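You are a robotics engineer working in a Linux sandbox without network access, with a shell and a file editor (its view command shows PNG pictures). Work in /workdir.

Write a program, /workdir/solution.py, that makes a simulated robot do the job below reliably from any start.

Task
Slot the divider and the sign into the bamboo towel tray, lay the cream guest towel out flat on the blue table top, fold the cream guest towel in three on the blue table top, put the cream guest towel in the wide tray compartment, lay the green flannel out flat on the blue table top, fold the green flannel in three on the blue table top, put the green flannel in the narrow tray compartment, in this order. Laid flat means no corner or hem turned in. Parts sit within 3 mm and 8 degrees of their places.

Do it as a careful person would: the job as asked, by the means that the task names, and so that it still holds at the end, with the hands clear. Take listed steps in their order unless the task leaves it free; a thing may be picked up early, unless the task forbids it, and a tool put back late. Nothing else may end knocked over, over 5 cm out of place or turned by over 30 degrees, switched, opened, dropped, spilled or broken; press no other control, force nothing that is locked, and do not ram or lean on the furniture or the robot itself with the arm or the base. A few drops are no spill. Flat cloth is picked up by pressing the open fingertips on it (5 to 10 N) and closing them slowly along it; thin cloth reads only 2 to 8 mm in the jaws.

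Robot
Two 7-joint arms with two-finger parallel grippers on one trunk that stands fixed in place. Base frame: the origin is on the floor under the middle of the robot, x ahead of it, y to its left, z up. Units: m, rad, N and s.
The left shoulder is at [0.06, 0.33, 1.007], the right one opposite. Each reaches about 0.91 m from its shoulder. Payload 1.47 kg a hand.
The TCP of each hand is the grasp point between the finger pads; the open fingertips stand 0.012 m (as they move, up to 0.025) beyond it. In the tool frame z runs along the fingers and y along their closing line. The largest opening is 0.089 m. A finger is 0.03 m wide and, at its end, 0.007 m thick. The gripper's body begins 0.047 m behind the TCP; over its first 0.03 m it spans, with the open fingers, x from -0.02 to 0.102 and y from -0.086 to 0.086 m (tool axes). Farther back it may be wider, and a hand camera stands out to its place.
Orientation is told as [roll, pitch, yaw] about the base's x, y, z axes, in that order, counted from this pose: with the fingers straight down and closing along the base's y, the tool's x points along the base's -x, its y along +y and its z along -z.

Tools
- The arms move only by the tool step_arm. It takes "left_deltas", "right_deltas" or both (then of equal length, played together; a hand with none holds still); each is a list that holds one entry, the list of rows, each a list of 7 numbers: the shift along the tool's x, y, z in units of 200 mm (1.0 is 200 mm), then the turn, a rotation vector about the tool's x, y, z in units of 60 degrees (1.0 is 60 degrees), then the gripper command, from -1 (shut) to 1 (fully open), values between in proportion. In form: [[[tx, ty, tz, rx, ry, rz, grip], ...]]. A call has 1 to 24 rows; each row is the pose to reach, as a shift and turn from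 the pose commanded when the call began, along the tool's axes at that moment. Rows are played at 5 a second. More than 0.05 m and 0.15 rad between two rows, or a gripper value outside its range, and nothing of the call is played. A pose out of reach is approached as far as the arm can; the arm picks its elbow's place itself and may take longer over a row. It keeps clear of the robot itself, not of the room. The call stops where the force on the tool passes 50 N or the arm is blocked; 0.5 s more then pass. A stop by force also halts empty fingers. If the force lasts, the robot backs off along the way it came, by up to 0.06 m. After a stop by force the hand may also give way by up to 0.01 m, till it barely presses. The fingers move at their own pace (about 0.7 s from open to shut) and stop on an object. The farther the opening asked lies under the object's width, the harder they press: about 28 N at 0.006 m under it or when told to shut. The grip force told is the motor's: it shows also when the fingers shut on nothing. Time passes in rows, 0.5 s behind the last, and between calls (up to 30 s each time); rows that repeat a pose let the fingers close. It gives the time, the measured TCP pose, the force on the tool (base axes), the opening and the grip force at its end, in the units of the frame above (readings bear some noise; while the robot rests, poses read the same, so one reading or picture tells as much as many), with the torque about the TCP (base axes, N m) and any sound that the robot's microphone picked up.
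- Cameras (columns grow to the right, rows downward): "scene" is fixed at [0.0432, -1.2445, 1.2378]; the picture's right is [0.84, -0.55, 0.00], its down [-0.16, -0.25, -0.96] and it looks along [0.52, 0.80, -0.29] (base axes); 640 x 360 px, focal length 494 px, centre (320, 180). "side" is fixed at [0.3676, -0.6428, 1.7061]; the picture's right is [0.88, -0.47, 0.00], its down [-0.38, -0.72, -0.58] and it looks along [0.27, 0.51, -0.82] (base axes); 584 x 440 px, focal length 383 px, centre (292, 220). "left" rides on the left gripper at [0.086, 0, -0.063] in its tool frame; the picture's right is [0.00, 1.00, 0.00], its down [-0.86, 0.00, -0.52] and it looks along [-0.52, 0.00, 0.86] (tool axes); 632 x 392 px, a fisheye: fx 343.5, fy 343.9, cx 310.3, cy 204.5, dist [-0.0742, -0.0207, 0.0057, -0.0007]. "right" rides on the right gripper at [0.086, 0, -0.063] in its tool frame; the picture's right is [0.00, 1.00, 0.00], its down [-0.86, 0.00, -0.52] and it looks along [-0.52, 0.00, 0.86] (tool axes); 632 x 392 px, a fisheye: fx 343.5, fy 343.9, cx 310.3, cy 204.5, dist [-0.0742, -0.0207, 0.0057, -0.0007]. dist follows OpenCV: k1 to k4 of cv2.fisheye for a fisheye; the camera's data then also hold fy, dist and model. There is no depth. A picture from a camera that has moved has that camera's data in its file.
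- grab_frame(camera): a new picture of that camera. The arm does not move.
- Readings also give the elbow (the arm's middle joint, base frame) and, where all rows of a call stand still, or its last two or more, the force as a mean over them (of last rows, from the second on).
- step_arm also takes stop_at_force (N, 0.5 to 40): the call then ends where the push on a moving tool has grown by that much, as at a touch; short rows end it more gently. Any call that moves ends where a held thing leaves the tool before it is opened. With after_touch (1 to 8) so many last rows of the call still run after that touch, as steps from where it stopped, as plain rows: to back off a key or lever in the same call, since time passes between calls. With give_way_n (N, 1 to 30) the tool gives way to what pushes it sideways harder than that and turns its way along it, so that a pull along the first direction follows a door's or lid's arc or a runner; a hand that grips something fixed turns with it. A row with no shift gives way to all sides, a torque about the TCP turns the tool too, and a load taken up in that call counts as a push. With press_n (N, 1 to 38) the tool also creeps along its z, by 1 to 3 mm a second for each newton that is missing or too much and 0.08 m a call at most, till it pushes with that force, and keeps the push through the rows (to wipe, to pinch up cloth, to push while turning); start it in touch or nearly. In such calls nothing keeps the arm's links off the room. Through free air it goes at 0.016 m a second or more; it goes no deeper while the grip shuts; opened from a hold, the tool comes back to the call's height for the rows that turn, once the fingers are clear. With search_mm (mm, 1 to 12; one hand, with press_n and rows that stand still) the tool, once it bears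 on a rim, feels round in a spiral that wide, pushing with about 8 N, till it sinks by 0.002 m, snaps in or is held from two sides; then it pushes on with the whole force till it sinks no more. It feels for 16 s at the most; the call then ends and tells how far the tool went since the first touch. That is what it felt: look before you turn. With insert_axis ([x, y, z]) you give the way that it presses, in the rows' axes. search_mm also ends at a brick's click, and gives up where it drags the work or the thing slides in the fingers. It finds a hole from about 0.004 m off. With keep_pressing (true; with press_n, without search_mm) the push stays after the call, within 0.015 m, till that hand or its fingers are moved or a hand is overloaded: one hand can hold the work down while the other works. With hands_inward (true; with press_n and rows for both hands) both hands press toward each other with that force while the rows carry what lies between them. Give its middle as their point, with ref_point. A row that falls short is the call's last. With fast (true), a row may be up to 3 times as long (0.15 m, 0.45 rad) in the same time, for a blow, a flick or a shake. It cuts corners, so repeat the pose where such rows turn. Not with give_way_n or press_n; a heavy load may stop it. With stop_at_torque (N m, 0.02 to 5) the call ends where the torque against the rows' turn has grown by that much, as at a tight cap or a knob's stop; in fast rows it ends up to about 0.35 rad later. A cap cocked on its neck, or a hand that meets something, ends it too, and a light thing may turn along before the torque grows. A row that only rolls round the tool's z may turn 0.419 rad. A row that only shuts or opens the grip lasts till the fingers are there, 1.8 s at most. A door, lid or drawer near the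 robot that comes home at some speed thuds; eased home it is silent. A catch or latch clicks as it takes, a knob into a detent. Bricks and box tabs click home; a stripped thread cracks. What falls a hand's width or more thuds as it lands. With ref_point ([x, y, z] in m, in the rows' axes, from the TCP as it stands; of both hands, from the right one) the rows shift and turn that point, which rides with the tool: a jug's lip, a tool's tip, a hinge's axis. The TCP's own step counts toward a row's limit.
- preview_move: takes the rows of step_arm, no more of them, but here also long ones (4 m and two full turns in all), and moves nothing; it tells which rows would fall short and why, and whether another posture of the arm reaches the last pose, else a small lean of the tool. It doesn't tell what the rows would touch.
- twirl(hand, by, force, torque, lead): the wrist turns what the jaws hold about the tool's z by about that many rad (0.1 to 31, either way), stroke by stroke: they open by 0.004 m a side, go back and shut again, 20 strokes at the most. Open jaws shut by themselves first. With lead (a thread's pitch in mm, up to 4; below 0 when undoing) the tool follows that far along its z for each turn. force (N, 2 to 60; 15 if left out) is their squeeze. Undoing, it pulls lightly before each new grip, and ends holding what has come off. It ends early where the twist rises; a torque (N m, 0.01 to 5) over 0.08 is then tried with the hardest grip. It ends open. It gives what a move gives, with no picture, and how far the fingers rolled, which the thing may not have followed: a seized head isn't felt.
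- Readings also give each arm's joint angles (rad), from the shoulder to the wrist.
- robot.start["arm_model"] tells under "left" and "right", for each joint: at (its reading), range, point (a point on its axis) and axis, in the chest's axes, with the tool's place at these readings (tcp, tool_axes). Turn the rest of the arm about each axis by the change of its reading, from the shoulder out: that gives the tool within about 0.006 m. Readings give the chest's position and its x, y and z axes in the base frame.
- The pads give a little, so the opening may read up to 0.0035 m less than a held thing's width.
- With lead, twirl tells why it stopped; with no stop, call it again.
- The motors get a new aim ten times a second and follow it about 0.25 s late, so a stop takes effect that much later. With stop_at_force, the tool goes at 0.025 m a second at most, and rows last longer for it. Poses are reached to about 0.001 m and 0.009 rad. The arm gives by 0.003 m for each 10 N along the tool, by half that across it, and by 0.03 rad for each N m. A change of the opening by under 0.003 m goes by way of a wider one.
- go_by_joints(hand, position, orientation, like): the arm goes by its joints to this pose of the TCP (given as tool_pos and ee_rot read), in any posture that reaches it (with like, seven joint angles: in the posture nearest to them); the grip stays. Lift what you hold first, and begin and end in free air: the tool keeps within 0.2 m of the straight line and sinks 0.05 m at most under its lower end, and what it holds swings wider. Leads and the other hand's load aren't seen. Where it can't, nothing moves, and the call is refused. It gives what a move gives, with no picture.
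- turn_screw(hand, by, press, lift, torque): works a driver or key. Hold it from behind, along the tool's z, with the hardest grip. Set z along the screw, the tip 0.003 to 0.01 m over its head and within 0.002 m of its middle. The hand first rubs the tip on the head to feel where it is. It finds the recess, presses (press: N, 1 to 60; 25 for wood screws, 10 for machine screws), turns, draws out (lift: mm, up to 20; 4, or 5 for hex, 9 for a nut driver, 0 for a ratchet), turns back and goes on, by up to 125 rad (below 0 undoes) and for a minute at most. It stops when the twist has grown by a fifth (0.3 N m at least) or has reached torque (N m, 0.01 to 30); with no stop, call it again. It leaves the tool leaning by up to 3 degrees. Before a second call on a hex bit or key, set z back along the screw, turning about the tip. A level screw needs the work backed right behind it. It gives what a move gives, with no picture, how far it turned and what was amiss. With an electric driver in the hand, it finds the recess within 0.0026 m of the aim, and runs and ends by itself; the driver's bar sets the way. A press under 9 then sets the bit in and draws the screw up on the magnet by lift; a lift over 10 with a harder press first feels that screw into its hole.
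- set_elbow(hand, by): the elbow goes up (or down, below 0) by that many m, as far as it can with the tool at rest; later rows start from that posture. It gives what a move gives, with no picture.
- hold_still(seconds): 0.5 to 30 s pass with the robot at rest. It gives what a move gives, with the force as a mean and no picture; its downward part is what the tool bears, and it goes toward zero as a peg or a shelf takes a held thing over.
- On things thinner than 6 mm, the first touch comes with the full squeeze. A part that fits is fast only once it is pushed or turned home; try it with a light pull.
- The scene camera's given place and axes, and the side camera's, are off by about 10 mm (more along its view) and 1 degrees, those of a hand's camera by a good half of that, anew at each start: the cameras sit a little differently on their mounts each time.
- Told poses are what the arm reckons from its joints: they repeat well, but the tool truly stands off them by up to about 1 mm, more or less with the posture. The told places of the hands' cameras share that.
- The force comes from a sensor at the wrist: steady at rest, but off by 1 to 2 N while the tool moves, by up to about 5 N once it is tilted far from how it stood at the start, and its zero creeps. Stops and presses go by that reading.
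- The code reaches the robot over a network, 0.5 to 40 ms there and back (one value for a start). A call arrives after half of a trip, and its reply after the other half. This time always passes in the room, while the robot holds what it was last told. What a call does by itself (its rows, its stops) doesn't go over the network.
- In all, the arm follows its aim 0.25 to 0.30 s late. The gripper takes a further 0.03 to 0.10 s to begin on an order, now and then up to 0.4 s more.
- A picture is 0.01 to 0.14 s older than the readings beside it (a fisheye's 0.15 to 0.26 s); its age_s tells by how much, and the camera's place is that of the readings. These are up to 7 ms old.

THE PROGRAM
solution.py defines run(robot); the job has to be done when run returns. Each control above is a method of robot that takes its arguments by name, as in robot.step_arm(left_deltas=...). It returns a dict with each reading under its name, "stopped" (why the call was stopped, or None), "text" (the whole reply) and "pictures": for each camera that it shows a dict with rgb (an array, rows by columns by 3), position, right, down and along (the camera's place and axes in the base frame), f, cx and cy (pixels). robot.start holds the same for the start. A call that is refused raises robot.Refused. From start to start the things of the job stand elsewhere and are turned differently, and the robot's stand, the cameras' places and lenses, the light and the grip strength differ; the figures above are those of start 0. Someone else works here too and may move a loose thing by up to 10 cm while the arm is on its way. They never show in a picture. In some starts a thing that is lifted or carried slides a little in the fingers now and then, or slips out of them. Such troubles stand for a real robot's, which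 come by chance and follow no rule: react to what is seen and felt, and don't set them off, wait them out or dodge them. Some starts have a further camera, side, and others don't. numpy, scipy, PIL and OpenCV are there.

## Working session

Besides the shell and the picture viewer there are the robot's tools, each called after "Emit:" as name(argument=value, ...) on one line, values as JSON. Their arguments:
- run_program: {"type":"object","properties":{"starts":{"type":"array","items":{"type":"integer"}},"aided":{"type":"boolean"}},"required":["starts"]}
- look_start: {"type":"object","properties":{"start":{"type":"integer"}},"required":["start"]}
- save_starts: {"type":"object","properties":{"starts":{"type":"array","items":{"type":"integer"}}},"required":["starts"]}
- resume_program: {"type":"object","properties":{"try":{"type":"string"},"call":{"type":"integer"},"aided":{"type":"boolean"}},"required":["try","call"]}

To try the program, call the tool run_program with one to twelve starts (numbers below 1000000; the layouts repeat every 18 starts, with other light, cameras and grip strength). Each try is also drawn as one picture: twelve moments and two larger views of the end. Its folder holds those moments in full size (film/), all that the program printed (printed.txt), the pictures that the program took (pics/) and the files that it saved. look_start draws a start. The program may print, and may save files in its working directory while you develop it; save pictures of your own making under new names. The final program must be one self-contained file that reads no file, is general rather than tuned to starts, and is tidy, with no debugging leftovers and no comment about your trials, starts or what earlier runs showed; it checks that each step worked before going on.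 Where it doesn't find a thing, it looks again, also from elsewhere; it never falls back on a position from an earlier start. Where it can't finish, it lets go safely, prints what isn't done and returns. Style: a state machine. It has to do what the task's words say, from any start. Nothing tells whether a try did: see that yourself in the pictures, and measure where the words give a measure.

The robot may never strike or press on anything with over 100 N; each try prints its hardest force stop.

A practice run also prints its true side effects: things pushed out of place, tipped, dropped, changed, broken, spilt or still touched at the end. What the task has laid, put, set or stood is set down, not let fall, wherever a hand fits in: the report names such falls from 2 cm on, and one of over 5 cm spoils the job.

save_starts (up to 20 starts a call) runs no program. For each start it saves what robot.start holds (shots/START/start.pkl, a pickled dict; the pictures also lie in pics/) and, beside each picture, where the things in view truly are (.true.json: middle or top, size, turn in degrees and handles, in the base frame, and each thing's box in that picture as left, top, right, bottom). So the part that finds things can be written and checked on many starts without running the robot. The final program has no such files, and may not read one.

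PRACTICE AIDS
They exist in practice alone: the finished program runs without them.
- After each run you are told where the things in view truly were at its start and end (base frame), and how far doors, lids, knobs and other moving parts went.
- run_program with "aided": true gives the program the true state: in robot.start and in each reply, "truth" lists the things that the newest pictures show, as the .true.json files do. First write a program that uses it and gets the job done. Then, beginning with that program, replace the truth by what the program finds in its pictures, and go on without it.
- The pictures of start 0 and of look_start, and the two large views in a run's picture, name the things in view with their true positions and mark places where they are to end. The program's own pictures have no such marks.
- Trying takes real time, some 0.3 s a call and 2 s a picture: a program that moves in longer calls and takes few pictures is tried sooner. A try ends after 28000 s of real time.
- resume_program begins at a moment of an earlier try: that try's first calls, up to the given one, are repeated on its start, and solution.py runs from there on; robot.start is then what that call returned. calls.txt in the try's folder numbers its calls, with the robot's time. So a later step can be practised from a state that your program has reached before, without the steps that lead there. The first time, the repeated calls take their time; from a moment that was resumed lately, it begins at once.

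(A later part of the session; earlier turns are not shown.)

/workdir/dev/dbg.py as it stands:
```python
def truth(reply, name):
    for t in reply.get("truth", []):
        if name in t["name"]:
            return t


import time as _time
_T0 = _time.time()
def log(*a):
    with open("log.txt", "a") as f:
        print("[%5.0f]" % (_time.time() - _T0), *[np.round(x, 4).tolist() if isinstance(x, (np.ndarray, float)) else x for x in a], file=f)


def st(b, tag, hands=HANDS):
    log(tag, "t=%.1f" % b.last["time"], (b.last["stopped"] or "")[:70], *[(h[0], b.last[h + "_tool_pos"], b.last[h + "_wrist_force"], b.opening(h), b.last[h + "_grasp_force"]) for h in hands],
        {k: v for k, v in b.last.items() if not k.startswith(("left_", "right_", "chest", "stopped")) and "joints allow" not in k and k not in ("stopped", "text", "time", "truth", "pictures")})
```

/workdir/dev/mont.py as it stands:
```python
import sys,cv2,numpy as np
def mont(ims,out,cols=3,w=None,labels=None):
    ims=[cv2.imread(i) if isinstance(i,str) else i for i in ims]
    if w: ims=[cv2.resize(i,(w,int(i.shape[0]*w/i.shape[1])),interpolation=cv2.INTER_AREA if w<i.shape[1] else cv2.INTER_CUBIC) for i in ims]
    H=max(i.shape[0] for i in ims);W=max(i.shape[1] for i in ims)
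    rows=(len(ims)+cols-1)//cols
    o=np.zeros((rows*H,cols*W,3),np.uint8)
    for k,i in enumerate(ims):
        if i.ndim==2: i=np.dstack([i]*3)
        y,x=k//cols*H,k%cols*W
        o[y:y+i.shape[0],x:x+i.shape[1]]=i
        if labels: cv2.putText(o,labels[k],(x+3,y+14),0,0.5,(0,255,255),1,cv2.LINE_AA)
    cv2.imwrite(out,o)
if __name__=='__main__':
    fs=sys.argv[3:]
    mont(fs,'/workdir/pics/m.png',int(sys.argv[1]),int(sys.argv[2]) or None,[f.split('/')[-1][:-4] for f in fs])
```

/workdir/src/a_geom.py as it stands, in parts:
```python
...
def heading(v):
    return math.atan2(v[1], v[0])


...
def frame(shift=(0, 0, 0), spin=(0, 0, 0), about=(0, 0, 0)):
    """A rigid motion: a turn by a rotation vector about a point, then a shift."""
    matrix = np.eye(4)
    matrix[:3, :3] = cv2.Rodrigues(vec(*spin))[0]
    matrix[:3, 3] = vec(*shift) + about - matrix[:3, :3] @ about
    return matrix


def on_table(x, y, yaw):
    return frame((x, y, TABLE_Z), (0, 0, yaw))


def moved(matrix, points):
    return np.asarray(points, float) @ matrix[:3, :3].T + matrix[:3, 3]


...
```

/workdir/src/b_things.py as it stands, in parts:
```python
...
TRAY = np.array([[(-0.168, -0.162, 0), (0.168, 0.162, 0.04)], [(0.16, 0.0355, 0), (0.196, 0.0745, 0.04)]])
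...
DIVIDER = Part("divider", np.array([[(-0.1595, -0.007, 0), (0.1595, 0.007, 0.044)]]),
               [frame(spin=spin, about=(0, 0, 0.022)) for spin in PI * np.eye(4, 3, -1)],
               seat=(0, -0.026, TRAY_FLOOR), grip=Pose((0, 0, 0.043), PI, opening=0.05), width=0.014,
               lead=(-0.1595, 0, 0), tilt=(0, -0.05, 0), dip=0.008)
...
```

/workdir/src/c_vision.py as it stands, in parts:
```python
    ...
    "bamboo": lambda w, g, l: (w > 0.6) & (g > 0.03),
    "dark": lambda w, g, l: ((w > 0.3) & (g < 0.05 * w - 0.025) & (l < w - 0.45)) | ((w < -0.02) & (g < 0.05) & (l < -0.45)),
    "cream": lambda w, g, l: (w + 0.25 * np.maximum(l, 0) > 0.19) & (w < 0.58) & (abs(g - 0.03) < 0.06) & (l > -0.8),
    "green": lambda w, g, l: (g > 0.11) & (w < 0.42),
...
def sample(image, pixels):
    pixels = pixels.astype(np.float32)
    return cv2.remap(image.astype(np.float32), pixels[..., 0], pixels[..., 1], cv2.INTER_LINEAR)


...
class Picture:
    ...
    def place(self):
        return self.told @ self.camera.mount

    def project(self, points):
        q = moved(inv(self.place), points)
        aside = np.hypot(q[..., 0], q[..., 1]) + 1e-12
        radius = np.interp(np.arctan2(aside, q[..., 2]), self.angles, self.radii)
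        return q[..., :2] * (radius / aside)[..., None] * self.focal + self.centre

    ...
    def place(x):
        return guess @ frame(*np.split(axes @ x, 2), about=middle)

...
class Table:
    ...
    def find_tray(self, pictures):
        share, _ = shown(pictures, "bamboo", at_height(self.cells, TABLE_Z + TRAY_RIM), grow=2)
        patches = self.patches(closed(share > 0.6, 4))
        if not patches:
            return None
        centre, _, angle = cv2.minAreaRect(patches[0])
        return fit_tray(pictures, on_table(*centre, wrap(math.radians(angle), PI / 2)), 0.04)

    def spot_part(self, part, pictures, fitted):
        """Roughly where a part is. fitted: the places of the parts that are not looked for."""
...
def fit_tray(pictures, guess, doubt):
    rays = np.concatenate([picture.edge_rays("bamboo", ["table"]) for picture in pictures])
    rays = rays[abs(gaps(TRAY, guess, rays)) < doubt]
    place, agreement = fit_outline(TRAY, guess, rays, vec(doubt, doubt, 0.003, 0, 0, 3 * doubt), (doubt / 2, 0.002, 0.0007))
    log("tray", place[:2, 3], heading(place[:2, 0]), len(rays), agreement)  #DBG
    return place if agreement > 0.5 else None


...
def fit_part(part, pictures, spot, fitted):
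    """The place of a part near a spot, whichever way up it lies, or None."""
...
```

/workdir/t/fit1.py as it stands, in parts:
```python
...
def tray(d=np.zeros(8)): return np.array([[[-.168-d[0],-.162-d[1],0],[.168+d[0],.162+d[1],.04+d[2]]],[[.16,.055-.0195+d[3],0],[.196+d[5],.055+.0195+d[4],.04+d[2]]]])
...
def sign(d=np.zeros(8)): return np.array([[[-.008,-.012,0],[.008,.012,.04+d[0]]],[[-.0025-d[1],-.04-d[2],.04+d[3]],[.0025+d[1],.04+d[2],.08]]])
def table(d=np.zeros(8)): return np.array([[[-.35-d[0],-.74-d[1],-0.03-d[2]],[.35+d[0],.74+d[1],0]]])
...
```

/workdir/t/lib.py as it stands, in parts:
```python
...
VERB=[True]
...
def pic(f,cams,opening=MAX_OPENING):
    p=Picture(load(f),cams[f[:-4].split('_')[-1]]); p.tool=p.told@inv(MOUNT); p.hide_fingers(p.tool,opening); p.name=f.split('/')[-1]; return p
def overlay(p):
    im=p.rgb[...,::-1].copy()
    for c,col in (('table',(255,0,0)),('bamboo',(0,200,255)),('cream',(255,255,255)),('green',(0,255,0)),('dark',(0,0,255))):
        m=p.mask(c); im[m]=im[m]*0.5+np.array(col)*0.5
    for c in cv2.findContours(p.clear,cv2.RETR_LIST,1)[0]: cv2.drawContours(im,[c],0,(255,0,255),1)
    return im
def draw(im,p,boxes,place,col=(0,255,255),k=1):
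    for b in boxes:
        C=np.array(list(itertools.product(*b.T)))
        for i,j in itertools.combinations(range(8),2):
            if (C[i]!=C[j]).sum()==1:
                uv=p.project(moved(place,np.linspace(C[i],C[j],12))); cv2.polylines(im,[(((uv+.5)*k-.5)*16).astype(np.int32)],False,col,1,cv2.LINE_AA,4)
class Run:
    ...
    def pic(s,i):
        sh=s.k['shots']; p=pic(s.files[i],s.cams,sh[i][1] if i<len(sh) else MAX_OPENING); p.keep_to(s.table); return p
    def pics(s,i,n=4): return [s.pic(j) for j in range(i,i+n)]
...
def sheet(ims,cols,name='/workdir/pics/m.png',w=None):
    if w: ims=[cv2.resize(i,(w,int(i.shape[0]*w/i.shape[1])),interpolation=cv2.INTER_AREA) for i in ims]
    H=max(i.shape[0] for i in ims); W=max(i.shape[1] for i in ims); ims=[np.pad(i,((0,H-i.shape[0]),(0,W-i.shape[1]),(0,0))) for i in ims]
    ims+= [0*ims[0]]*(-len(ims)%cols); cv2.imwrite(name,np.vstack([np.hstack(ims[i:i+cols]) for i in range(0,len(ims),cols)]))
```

View /workdir/pics/m.png

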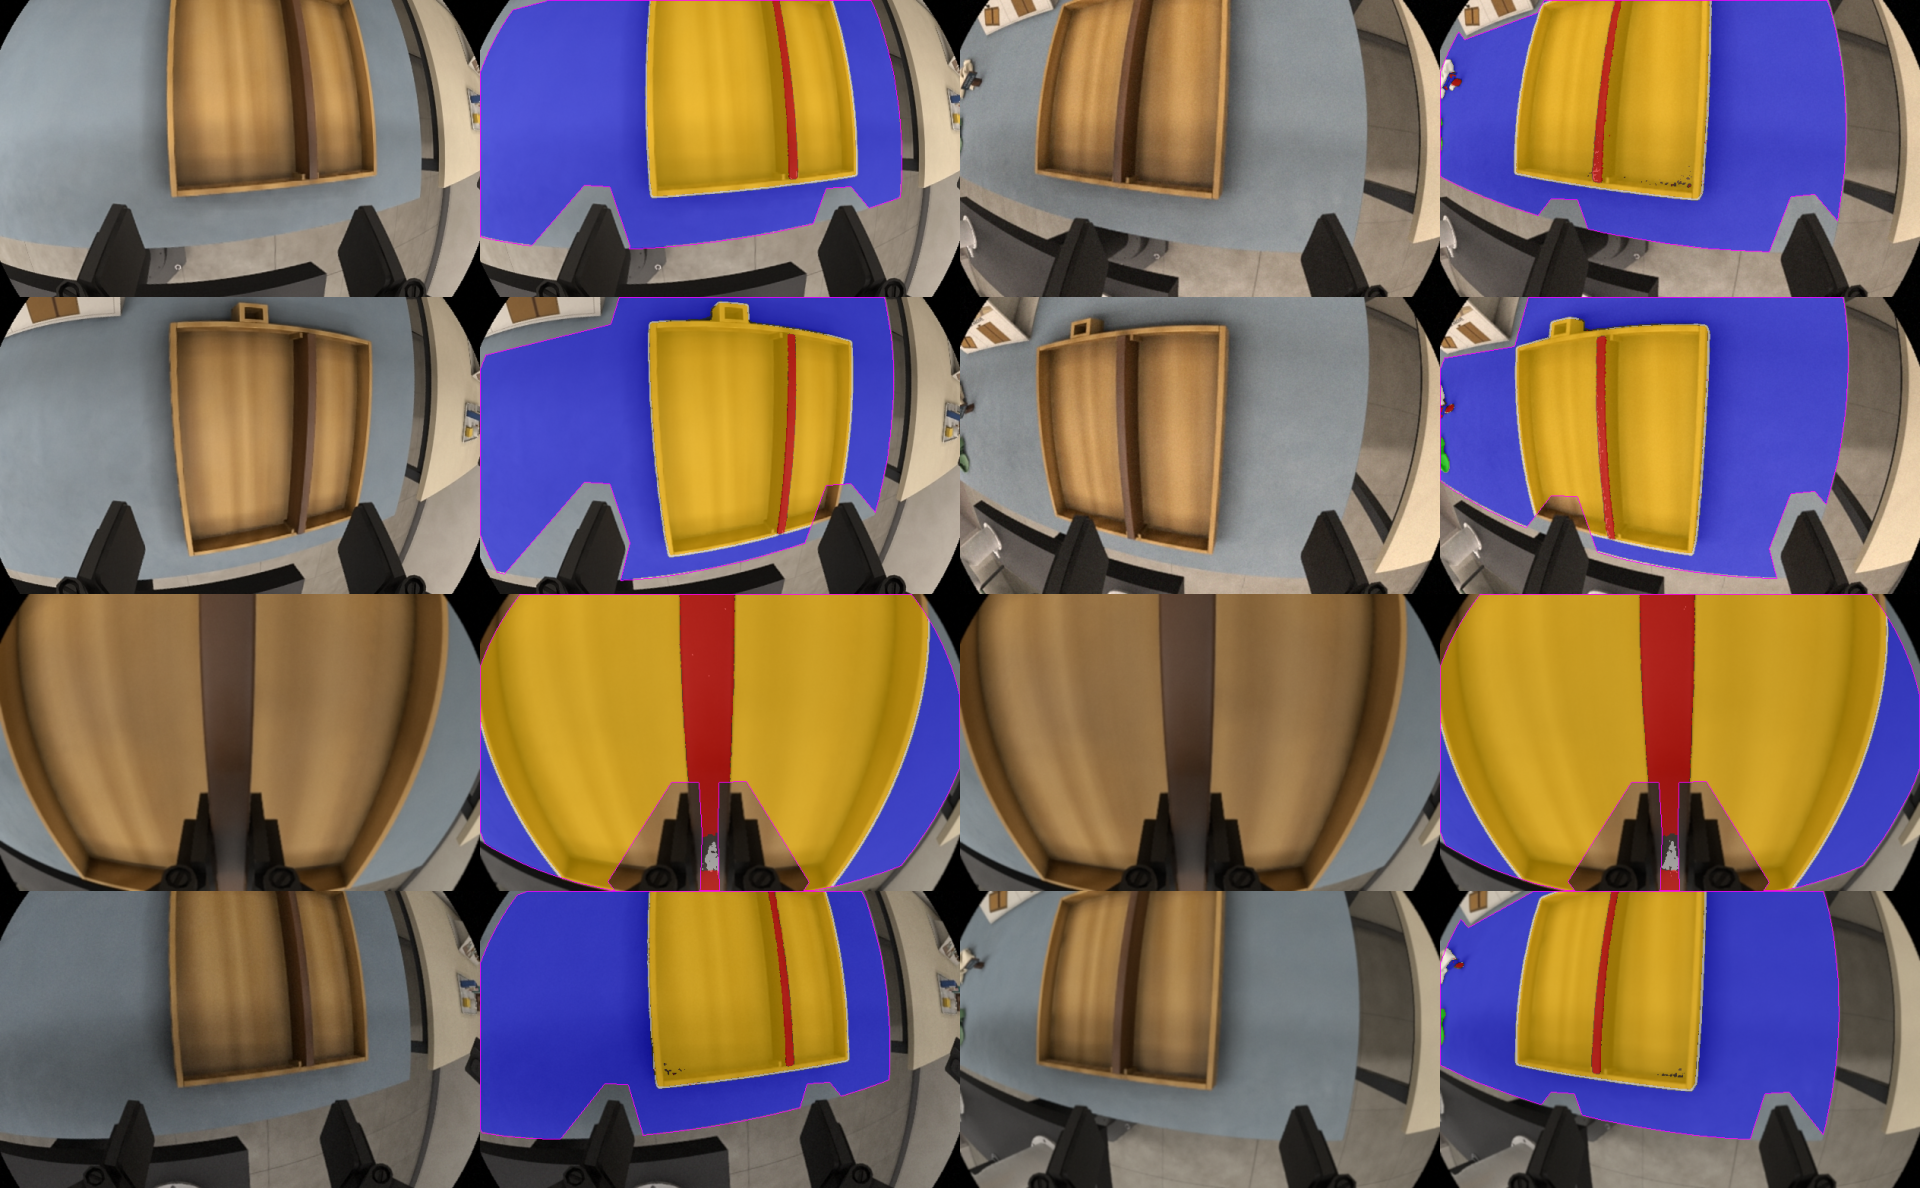

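```bash
cd /workdir && cat > t/a2.py <<'E'
exec(open('/workdir/t/lib.py').read())
import re
VERB[0]=False
pl=np.full((700,1400,3),255,np.uint8)
for s in (1,3,6,7,8,9,11,12,13):
    r=Run(f'010_start{s}'); sh=r.k['shots']
    # first look_around after the first held shots
    held=[i for i,x in enumerate(sh) if x[1]<0.02]; i=held[0]
    while sh[i][1]<0.08: i+=1
    ps=r.pics(i); tray=r.table.find_tray(ps)
    if tray is None: print(s,'no tray'); continue
    out={}
    for p in ps:
        e=moved(inv(tray),p.place[:3,3]); sg=np.sign(e[1]+.026)
        X,Z=np.meshgrid(np.linspace(-.15,.15,60),np.linspace(0,1,8))
        faces={'side':np.dstack([X,0*X-.026+sg*.007,.012+Z*.032]),'top':np.dstack([X,-.029+Z*.006,0*X+.05]),
               'wall':np.dstack([X*1.04,0*X-sg*.154,.008+Z*.028]),'wallx':np.dstack([0*X+.16,X*.5+.075,.008+Z*.028]),'floor':np.dstack([X,-.026+sg*(.012+Z*.03),0*X+.006])}
        for k,P in faces.items():
            uv=p.project(moved(tray,P)); ok=sample(p.clear,uv)>.99
            out.setdefault(k,[]).append(np.stack([sample(t,uv)[ok] for t in p.tone],1))
    print(s,' | '.join(k+' '+' '.join('%.2f..%.2f'%tuple(np.percentile(np.concatenate(v)[:,j],(3,97))) for j in range(3)) for k,v in out.items() if k!='wallx'))
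    for k,c in zip(out,[(0,0,255),(255,0,255),(0,160,0),(200,200,0),(255,0,0)]):
        for w,g,l in np.concatenate(out[k])[::3]:
            cv2.circle(pl,(int(w*400),int(100-l*250)),1,c,-1); cv2.circle(pl,(int(700+w*400),int(400-g*1500)),1,c,-1)
cv2.imwrite('pics/m.png',pl)
E
python3 t/a2.py
```

```text
1 side 1.00..1.35 0.05..0.15 -1.58..-0.95 | top 0.49..0.83 -0.05..0.01 -0.63..-0.33 | wall 0.98..1.26 0.11..0.18 -1.08..-0.45 | floor 0.76..0.99 0.06..0.13 -0.70..-0.05
3 side 1.13..1.38 0.07..0.16 -1.63..-1.10 | top 0.51..0.81 -0.05..-0.01 -0.67..-0.30 | wall 1.04..1.28 0.12..0.19 -1.13..-0.49 | floor 0.77..0.98 0.06..0.12 -0.71..-0.09
6 side 0.81..1.41 -0.01..0.15 -1.61..-0.67 | top 0.49..0.92 -0.05..0.10 -0.68..0.06 | wall 0.53..1.29 0.03..0.19 -1.09..-0.02 | floor 0.77..1.20 0.06..0.14 -1.24..-0.09
7 side 1.08..1.48 0.06..0.18 -1.73..-1.12 | top 0.52..0.80 -0.05..-0.01 -0.72..-0.27 | wall 1.02..1.31 0.12..0.20 -1.16..-0.48 | floor 0.78..0.99 0.07..0.12 -0.72..-0.08
8 side 0.99..1.34 0.02..0.14 -1.62..-0.94 | top 0.50..0.84 -0.05..0.07 -0.62..-0.15 | wall 0.90..1.29 0.09..0.19 -1.12..-0.31 | floor 0.78..1.00 0.06..0.12 -0.79..-0.09
9 side 0.79..1.00 0.06..0.14 -0.64..0.08 | top 0.77..1.05 0.07..0.13 -0.65..0.11 | wall 1.00..1.28 0.11..0.18 -1.18..-0.42 | floor 0.77..0.99 0.07..0.13 -0.31..0.13
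11 side 1.11..1.33 0.07..0.16 -1.63..-1.09 | top 0.51..0.80 -0.05..-0.01 -0.75..-0.30 | wall 1.01..1.26 0.12..0.19 -1.17..-0.51 | floor 0.77..0.98 0.06..0.12 -0.75..-0.11
12 side 0.99..1.36 0.07..0.14 -1.56..-1.00 | top 0.51..0.83 -0.05..-0.00 -0.63..-0.27 | wall 1.01..1.26 0.12..0.17 -1.04..-0.45 | floor 0.78..0.99 0.06..0.12 -0.67..-0.07
13 side 1.07..1.26 0.07..0.14 -1.58..-1.06 | top 0.50..0.80 -0.05..-0.01 -0.65..-0.32 | wall 1.02..1.24 0.12..0.18 -1.09..-0.47 | floor 0.75..0.96 0.06..0.13 -0.71..-0.09
```

View /workdir/pics/m.png

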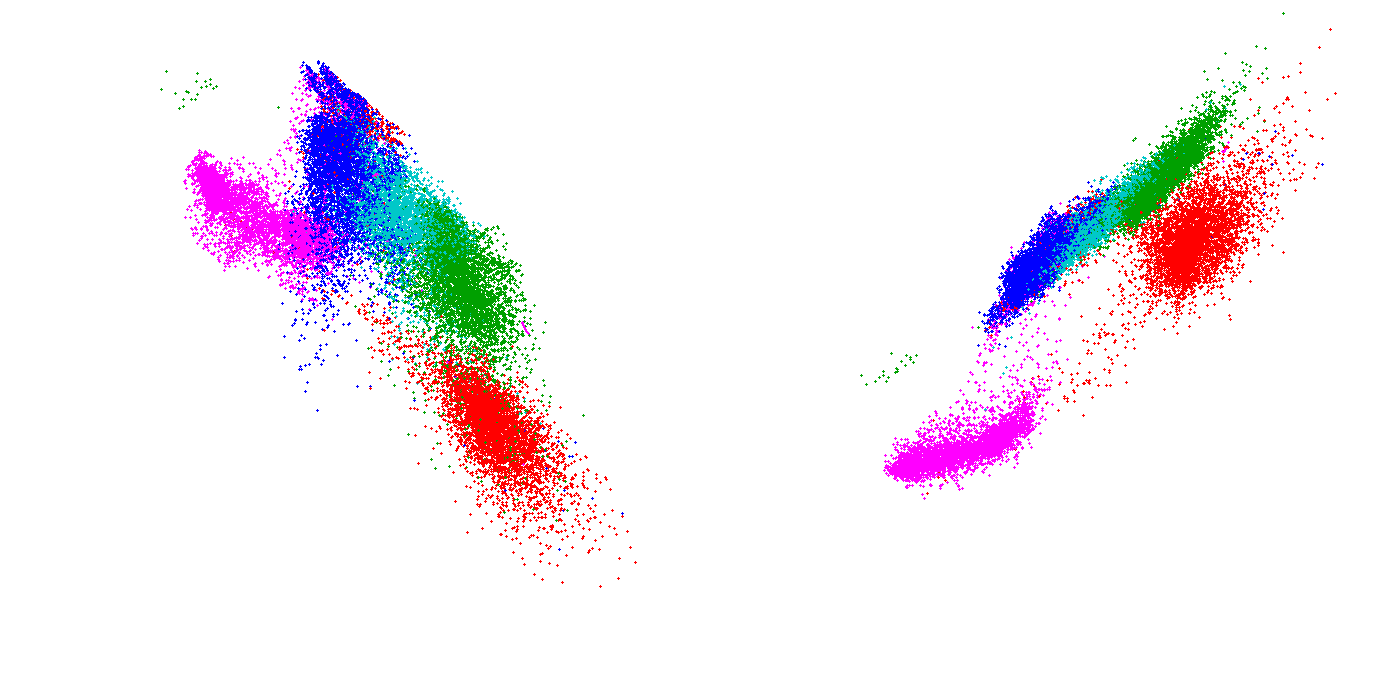

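```bash
cd /workdir && python3 - <<'E'
p='src/c_vision.py'; s=open(p).read()
old=s[s.index('    "dark": lambda'):s.index('    "cream": lambda')]
new='''    "dark": lambda w, g, l: (((w > 0.3) & (g < 0.05 * w - 0.025) & (l < w - 0.45)) | (g < 0.217 * w - 0.035 * l - 0.168) & (w > 0.7)
                             | ((w < -0.02) & (g < 0.05) & (l < -0.45))),
'''
s=s.replace(old,new); open(p,'w').write(s)
E
cat > t/a3.py <<'E'
exec(open('/workdir/t/lib.py').read())
ims=[]
for s in (1,3,6,7,8,11,12,13):
    r=Run(f'010_start{s}'); sh=r.k['shots']
    held=[i for i,x in enumerate(sh) if x[1]<0.02]; i=held[0]
    while sh[i][1]<0.08: i+=1
    print(s); ps=r.pics(i); tray=r.table.find_tray(ps); tray=on_table(*tray[:2,3],heading(tray[:2,0]))
    spot=r.table.spot_part(DIVIDER,ps,{}); pl=fit_part(DIVIDER,ps,spot,{}); print('   off',(inv(tray@frame(DIVIDER.seat))@pl)[:3,3].round(4))
    if s in (3,7,11):
      for p in ps[2:]:
        im=overlay(p); draw(im,p,DIVIDER.boxes,pl,(255,255,255)); ims.append(im)
sheet(ims,3)
E
python3 t/a3.py
```

```text
1
    tray [0.5609, -0.6241] -0.0039 2845 0.8351
    part divider [0.5546, -0.6426] 1952 0.8495 [0.5608, -0.6509, 0.7668] [0.0011, -0.0078, 1.0] -0.0033
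   off [-0.     -0.0007 -0.0012]
3
    tray [0.5649, -0.2253] -0.0011 3052 0.7986
    part divider [0.5625, -0.2475] 2205 0.8732 [0.5645, -0.2514, 0.7724] [-0.0101, -0.0257, 0.9996] -0.0028
   off [-0.0002  0.0005  0.0044]
6
    tray [0.4606, -0.7267] 0.0003 2703 0.7159
    part divider [0.4617, -0.7434] 1936 0.6859 [0.4631, -0.7512, 0.7662] [0.0308, -0.0282, 0.9991] 0.0133
   off [ 0.0018  0.0021 -0.0018]
7
    tray [0.4583, -0.526] -0.0069 2640 0.9014
    part divider [0.4548, -0.5457] 2061 0.9322 [0.4582, -0.5531, 0.7661] [0.0006, -0.0119, 0.9999] -0.0064
   off [ 0.0001 -0.0008 -0.0019]
8
    tray [0.6106, -0.5756] -0.0065 2988 0.7559
    part divider [0.6075, -0.605] 1990 0.7509 [0.61, -0.6008, 0.7661] [0.0051, -0.0295, 0.9996] -0.0037
   off [-0.0006  0.0015 -0.0019]
11
    tray [0.51, -0.3759] -0.0064 2966 0.8923
    part divider [0.5067, -0.398] 2133 0.8839 [0.5093, -0.4022, 0.7677] [-0.0056, -0.0189, 0.9998] -0.0101
   off [-0.0004  0.0002 -0.0003]
12
    tray [0.563, -0.573] -0.0033 2905 0.9519
    part divider [0.5625, -0.6025] 2062 0.9186 [0.5634, -0.5979, 0.7699] [0.0002, -0.02, 0.9998] -0.0022
   off [0.0005 0.0016 0.0019]
13
    tray [0.609, -0.3752] -0.0033 2689 0.913
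    part divider [0.6073, -0.4001] 2032 0.945 [0.6089, -0.4017, 0.7708] [0.002, 0.0046, 1.0] -0.0013
   off [-0.0001 -0.0006  0.0028]
```

View /workdir/pics/m.png

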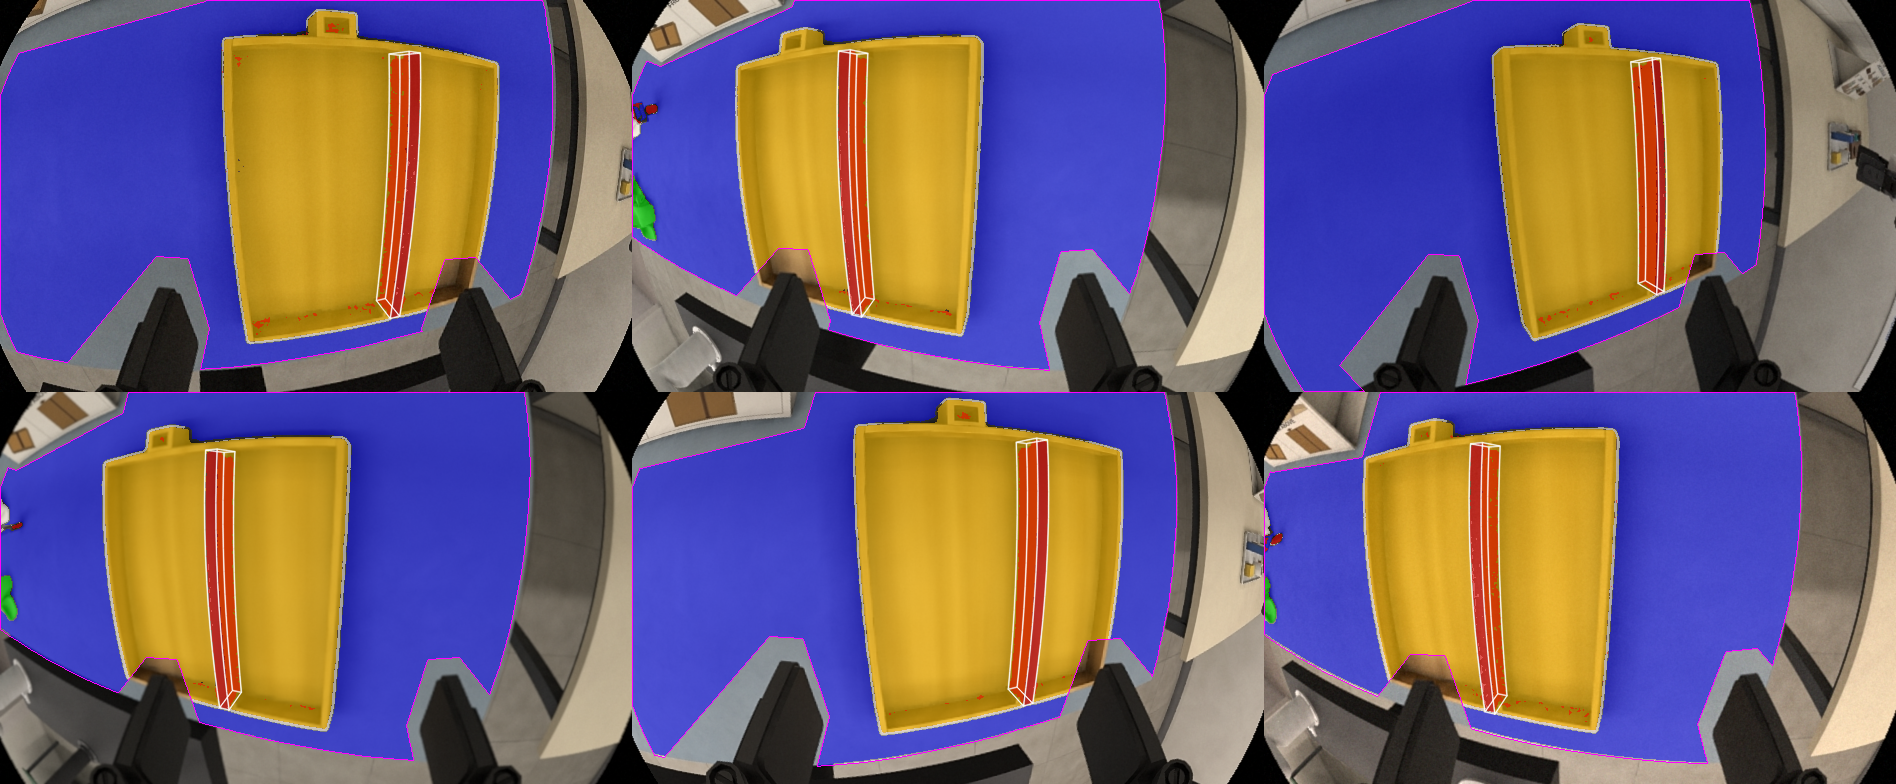

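```bash
cd /workdir && for s in 0 9; do echo == $s; grep -vE "truth|\] tray|STATE INSP" runs/010_start$s/log.txt | cut -c9-230 | sed -n 5,40p; done; echo == 1;  grep -A12 "SLOT_IN sign" runs/010_start1/log.txt | cut -c9-500
```

```text
== 0
seat off 0.4683
STATE SLOT_IN divider t=27.3
hover right 629 1.0 [0.0001, -0.0001, -0.0002] -0.0045 -3.5744 [0.0185, 0.0077]
closed t=36.3  ['r', [0.7174, -0.0555, 0.7826], [0.1, 0.1, -0.2], 0.014] 
line [-0.0002, 0.0002, -0.0001] [-0.0, 0.0088, -0.0016] off [0.0003, -0.002, 0.0014] [-0.002, 0.0133, -0.0098] 1.0 track [-0.001, -0.0006, 0.0014] [-0.002, -0.0045, 0.0028]
line [0.0001, -0.0, 0.0001] [0.0, -0.0039, 0.0013] off [0.001, 0.002, -0.0023] [0.0031, -0.0056, 0.0119] 1.0 track [-0.0005, 0.0002, 0.0007] [0.0011, -0.0028, -0.0006]
line [0.0001, -0.0003, -0.0005] [0.0001, -0.0027, -0.0003] off [-0.0092, 0.0009, 0.0002] [-0.0039, -0.0033, 0.0032] 1.0 track [-0.0004, -0.0011, 0.0002] [-0.0028, -0.0022, -0.0044]
line [-0.0002, 0.0001, -0.0051] [-0.0, 0.0062, -0.0007] off [-0.0006, 0.0, -0.0055] [0.0021, 0.0099, -0.0062] 1.0 track [-0.0007, -0.001, 0.0006] [-0.0008, -0.0058, 0.0015]
dipped 0.0080 t=47.6  ['r', [0.6734, -0.4518, 0.828], [0.2, 0.8, -1.1], 0.014] 
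straight t=49.7  ['r', [0.6692, -0.4524, 0.8224], [1.3, 0.2, 1.5], 0.014] 
! t=51.7 stopped in row 7 (right hand): the force on the tool changed by as muc ['r', [0.6695, -0.4524, 0.8109], [-0.2, 0.3, 1.4], 0.014] 
  q [[0.204, 0.733, -0.522, 1.564, 0.445, 0.929, -0.468]] [[[0.6693, -0.4526, 0.7922], -3.1394, [0.0277, 0.0007]]]
home 0.0157 t=51.7 stopped in row 7 (right hand): the force on the tool changed by as muc ['r', [0.6695, -0.4524, 0.8109], [-0.2, 0.3, 1.4], 0.014] 
line [0.0007, -0.0009, 0.0043] [0.0003, -0.0379, -0.0003] off [0.0001, -0.0005, 0.0053] [0.0026, -0.0331, 0.0012] 1.0 track [-0.001, -0.0005, 0.001] [-0.002, -0.012, 0.0]
dipped 0.0080 t=56.5  ['r', [0.6792, -0.4513, 0.8245], [0.3, 0.3, -1.4], 0.014] 
straight t=60.5  ['r', [0.6575, -0.4519, 0.8176], [1.5, 0.0, -0.7], 0.014] 
! t=62.1 stopped in row 6 (right hand): the force on the tool changed by as muc ['r', [0.658, -0.4516, 0.8106], [-0.4, 0.4, 1.6], 0.014] 
  q [[0.206, 0.716, -0.517, 1.583, 0.41, 0.955, -0.447]] [[[0.6585, -0.4517, 0.7888], -3.1412, [0.0019, 0.0025]]]
home 0.0188 t=62.1 stopped in row 6 (right hand): the force on the tool changed by as muc ['r', [0.658, -0.4516, 0.8106], [-0.4, 0.4, 1.6], 0.014] 
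! t=68.8 stopped in row 9 (right hand): the force on the tool changed by as muc ['r', [0.671, -0.1634, 0.7869], [0.3, 0.1, 0.7], 0.014] 
  q [[0.578, 0.817, -0.424, 1.449, 0.377, 0.969, 0.052]] [[[0.6717, -0.1638, 0.7798], -3.1412, [0.0019, 0.0025]]]
part divider [0.67, -0.1625] 2201 0.9239 [0.6699, -0.1636, 0.7613] [0.0014, -0.0097, 1.0] 0.0042
seat off 0.2886
STATE SLOT_IN divider t=75.6
hover right 597 1.0 [0.0014, -0.0006, -0.0001] -0.003 -3.1373 [0.0, 0.0]
closed t=84.1  ['r', [0.6712, -0.1634, 0.7827], [0.1, 0.2, -0.1], 0.014] 
line [-0.0001, 0.0001, -0.0004] [-0.0, 0.0053, 0.002] off [-0.0004, -0.0011, 0.0019] [-0.002, 0.0023, 0.0025] 1.0 track [-0.0012, -0.0003, 0.0005] [-0.002, 0.003, 0.0029]
dipped 0.0080 t=91.8  ['r', [0.6685, -0.4511, 0.8196], [0.3, 0.6, -1.2], 0.014] 
straight t=94.0  ['r', [0.6644, -0.4503, 0.8138], [0.2, 0.2, 0.8], 0.014] 
! t=95.7 stopped in row 6 (right hand): the force on the tool changed by as muc ['r', [0.6649, -0.4501, 0.8061], [1.1, -0.1, 0.6], 0.014] 
  q [[0.351, 0.808, -0.719, 1.557, 0.611, 0.995, -0.543]] [[[0.6647, -0.4501, 0.7841], -3.1468, [0.0023, 0.002]]]
home 0.0190 t=95.7 stopped in row 6 (right hand): the force on the tool changed by as muc ['r', [0.6649, -0.4501, 0.8061], [1.1, -0.1, 0.6], 0.014] 
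line [0.0016, -0.0, 0.0022] [0.0, -0.0757, 0.0001] off [-0.0023, 0.0028, 0.0015] [0.0052, -0.0824, 0.0039] 1.0 track [-0.0006, -0.0001, -0.0002] [0.005, -0.007, -0.001]
line [0.0004, -0.0003, -0.0008] [0.0001, -0.0159, -0.0005] off [0.0006, -0.0005, -0.0013] [-0.0059, -0.0143, -0.0018] 1.0 track [-0.0003, 0.0, 0.0005] [-0.0008, -0.0086, 0.0019]
dipped 0.0080 t=101.7  ['r', [0.6855, -0.4528, 0.8212], [-0.2, 0.3, -1.0], 0.014] 
straight t=107.1  ['r', [0.6513, -0.4525, 0.8155], [0.2, 0.0, 0.5], 0.014] 
== 9
seat off 0.4306
STATE SLOT_IN divider t=27.2
hover right 609 1.0 [0.0036, -0.0011, -0.0003] -0.0003 -3.3825 [0.0, 0.0]
closed t=34.7  ['r', [0.6036, -0.1112, 0.7814], [0.0, 0.0, 0.5], 0.014] 
line [0.0003, -0.0036, -0.0073] [-0.0106, -0.0102, 0.0028] off [-0.0006, -0.0062, -0.0037] [-0.0156, -0.0081, -0.0032] 1.0 track [-0.0008, 0.001, 0.0004] [-0.005, -0.002, 0.0063]
line [0.0001, -0.0004, 0.0006] [-0.0023, -0.0051, -0.0009] off [0.0001, 0.0019, 0.0002] [-0.0029, -0.0033, -0.0004] 1.0 track [-0.0008, 0.0007, 0.0004] [-0.0055, -0.0038, 0.0076]
dipped 0.0080 t=43.5  ['r', [0.6178, -0.4989, 0.8257], [-0.2, 0.1, -0.7], 0.014] 
straight t=45.9  ['r', [0.6123, -0.4991, 0.8186], [0.2, 0.1, 0.6], 0.014] 
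! t=48.0 stopped in row 8 (right hand): the force on the tool changed by as muc ['r', [0.6118, -0.4994, 0.8038], [1.4, -0.2, 1.9], 0.014] 
  q [[0.29, 0.709, -0.714, 1.716, 0.559, 0.96, -0.648]] [[[0.614, -0.4985, 0.7895], -3.1373, [-0.0114, 0.0184]]]
home 0.0113 t=48.0 stopped in row 8 (right hand): the force on the tool changed by as muc ['r', [0.6118, -0.4994, 0.8038], [1.4, -0.2, 1.9], 0.014] 
line [-0.0005, 0.0004, -0.0035] [-0.0074, 0.0187, 0.0205] off [-0.0038, -0.0014, -0.0008] [-0.0108, 0.0174, 0.014] 1.0 track [0.0007, 0.0001, 0.0] [-0.001, 0.011, -0.0002]
line [-0.0, -0.0004, 0.0003] [-0.0013, 0.0022, -0.0001] off [-0.0091, -0.0, -0.0] [-0.0012, 0.0045, 0.0062] 1.0 track [0.0002, -0.0001, -0.0] [-0.001, 0.0086, -0.0051]
line [-0.0, -0.0002, -0.0001] [-0.0004, 0.0014, 0.0009] off [-0.0004, 0.0003, -0.0008] [-0.0016, 0.0059, -0.0022] 1.0 track [0.0001, -0.0003, 0.0004] [-0.0023, 0.0042, -0.0022]
dipped 0.0080 t=55.5  ['r', [0.6326, -0.4989, 0.829], [-0.1, -0.1, -0.9], 0.014] 
straight t=59.3  ['r', [0.6119, -0.4985, 0.8216], [0.3, 0.4, -0.5], 0.014] 
! t=61.6 stopped in row 9 (right hand): the force on the tool changed by as muc ['r', [0.6119, -0.499, 0.8045], [-0.1, 0.1, -0.5], 0.014] 
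  q [[0.286, 0.695, -0.71, 1.735, 0.585, 0.939, -0.651]] [[[0.6112, -0.499, 0.7933], -3.1609, [0.0072, 0.0299]]]
home 0.0082 t=61.6 stopped in row 9 (right hand): the force on the tool changed by as muc ['r', [0.6119, -0.499, 0.8045], [-0.1, 0.1, -0.5], 0.014] 
unwind [[2.117, -0.48, -2.068, 1.597, -0.192, 1.086, 0.016]]
part divider [0.6175, -0.2125] 2205 0.9167 [0.6201, -0.2132, 0.7599] [-0.0041, -0.0051, 1.0] -0.0003
seat off 0.2895
STATE SLOT_IN divider t=82.0
hover right 610 1.0 [0.0025, -0.0011, -0.0002] -0.0018 -3.1419 [0.0, 0.0]
closed t=91.2  ['r', [0.6244, -0.2148, 0.7838], [0.5, 0.6, 2.0], 0.014] 
line [-0.0002, -0.0034, -0.0125] [-0.0156, 0.0051, -0.0028] off [0.0006, -0.0035, -0.0092] [-0.0176, 0.0012, -0.004] 1.0 track [0.0005, 0.0001, -0.0003] [-0.002, 0.004, 0.0019]
line [0.0001, 0.0002, 0.0008] [-0.0024, -0.0049, 0.0003] off [0.0009, 0.0002, 0.0017] [-0.001, -0.0027, -0.0045] 1.0 track [0.0003, 0.0002, -0.0005] [-0.0006, 0.0019, 0.0059]
dipped 0.0080 t=99.6  ['r', [0.6226, -0.5007, 0.83], [0.1, -0.2, -0.5], 0.014] 
straight t=101.9  ['r', [0.6186, -0.5013, 0.8232], [1.6, -1.5, -0.2], 0.014] 
home -0.0030 t=104.5  ['r', [0.6184, -0.5008, 0.795], [1.2, -0.3, 2.5], 0.014] 
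part divider [0.6075, -0.5025] 1978 0.5936 [0.6114, -0.4904, 0.7672] [0.0263, -0.4701, 0.8822] 0.0132
seat off 0.0162
STATE SLOT_IN divider t=111.1
== 1
STATE SLOT_IN sign t=66.4
hover right 409 0.9756 [-0.0027, -0.0008, -0.0003] -0.0003 -3.5295 [0.4166, -0.1702]
closed t=74.2  ['r', [0.7635, -0.0217, 0.805], [0.6, 0.3, 2.3], 0.08] 
! t=80.9  ['r', [0.7438, -0.0222, 0.8737], [0.1, -0.1, 0.1], 0.08] {'right hand out of reach, approached as far as the arm can': 'row 3 (row 3: joint 7 at its end (1 is at the shoulder); short by 0.0 m and 0.105 rad)'}
  q [[0.785, 1.302, -1.304, 0.789, 1.431, 1.445, 3.06]] [[[0.7416, -0.5698, 0.854], -6.2872, [-0.45, 0.0018]]]
SETBACK a pose was out of reach
STATE RECOVER sign t=80.9
! t=85.9 stopped in row 18 (right hand): the force on the tool changed by as mu ['r', [0.7444, -0.0214, 0.8003], [-0.2, -0.3, 1.4], 0.08] 
  q [[0.82, 1.377, -1.223, 0.871, 1.445, 1.312, 3.0]] [[[0.7438, -0.0222, 0.775], -6.1842, [0.1251, 0.2409]]]
STATE INSPECT_PART sign t=88.1
unwind [[-2.189, -0.602, 2.056, 0.962, 0.831, 1.538, 0.136], [2.124, -0.496, -2.173, 1.045, -0.136, 1.541, -0.178]]
part sign [0.7507, -0.0229] 581 0.7045 [0.733, -0.0246, 0.7495] [-0.9843, -0.1526, -0.0881] -2.2099
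truth {'name': 'towel sign', 'centre': [0.735, -0.025, 0.748], 'size': [0.08, 0.016, 0.08], 'yaw': 98.0, 'tilt': 97, 'foot_top_z': [0.735, 0.761]}
```

```bash
cd /workdir && cat > t/a4.py <<'E'
exec(open('/workdir/t/lib.py').read())
ims=[]
r=Run('010_start0'); sh=r.k['shots']; held=[i for i,x in enumerate(sh) if x[1]<0.02]; print(held)
for i in (held[3],held[4],held[5]):
    p=r.pic(i); tray=fit_tray([p],on_table(.66,-.425,0),.02); im=p.rgb[...,::-1].copy(); draw(im,p,TRAY,tray); ims.append(im)
# best close views of the slots in the survey
for n in ('010_start11','010_start3','010_start13'):
    r=Run(n); ps=r.pics(0,12); tray=r.table.find_tray(ps); c=[]
    for p in ps:
        for e in (-1,1):
            P=moved(tray,(e*.157,-.026,.03)); uv=p.project(P); loc=moved(inv(tray),p.place[:3,3])
            if 40<uv[0]<590 and 30<uv[1]<360 and p.clear[int(uv[1]),int(uv[0])] and e*loc[0]<.17: c.append((norm(P-p.place[:3,3]),p,uv))
    d,p,uv=min(c,key=lambda x:x[0]); print(d); u,v=uv.astype(int); im=cv2.resize(p.rgb[v-28:v+28,u-40:u+40,::-1],None,fx=7,fy=7,interpolation=cv2.INTER_CUBIC); ims.append(cv2.convertScaleAbs(im,alpha=1.4))
sheet(ims,3)
E
python3 t/a4.py; grep -E "\] tray" runs/010_start0/log.txt
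```

```text
[17, 18, 19, 20, 21, 27, 28, 29]
    tray [0.66, -0.4256] -0.0007 411 1.0
    tray [0.6599, -0.4251] -0.0028 456 1.0
    tray [0.6598, -0.4237] -0.0061 427 1.0
    tray [0.5147, -0.3761] -0.0001 4579 0.9303
0.37334263936807577
    tray [0.5651, -0.2244] 0.0028 5629 0.7879
0.3594419160014997
    tray [0.6151, -0.375] 0.0044 4895 0.8715
0.38860771238398684
[   47] tray [0.6654, -0.4256] 0.0013 4503 0.9149
[   81] tray [0.6637, -0.4229] 0.0065 417 0.9856
[   83] tray [0.6635, -0.4256] -0.0005 383 1.0
[   86] tray [0.6728, -0.4257] -0.0003 405 0.9951
[   88] tray [0.6727, -0.4256] -0.0007 411 1.0
[  105] tray [0.6684, -0.4251] -0.0027 456 1.0
[  173] tray [0.6678, -0.4238] -0.0061 427 1.0
[  190] tray [0.6676, -0.4264] -0.0115 391 1.0
[  192] tray [0.6676, -0.4266] -0.0127 352 1.0
```

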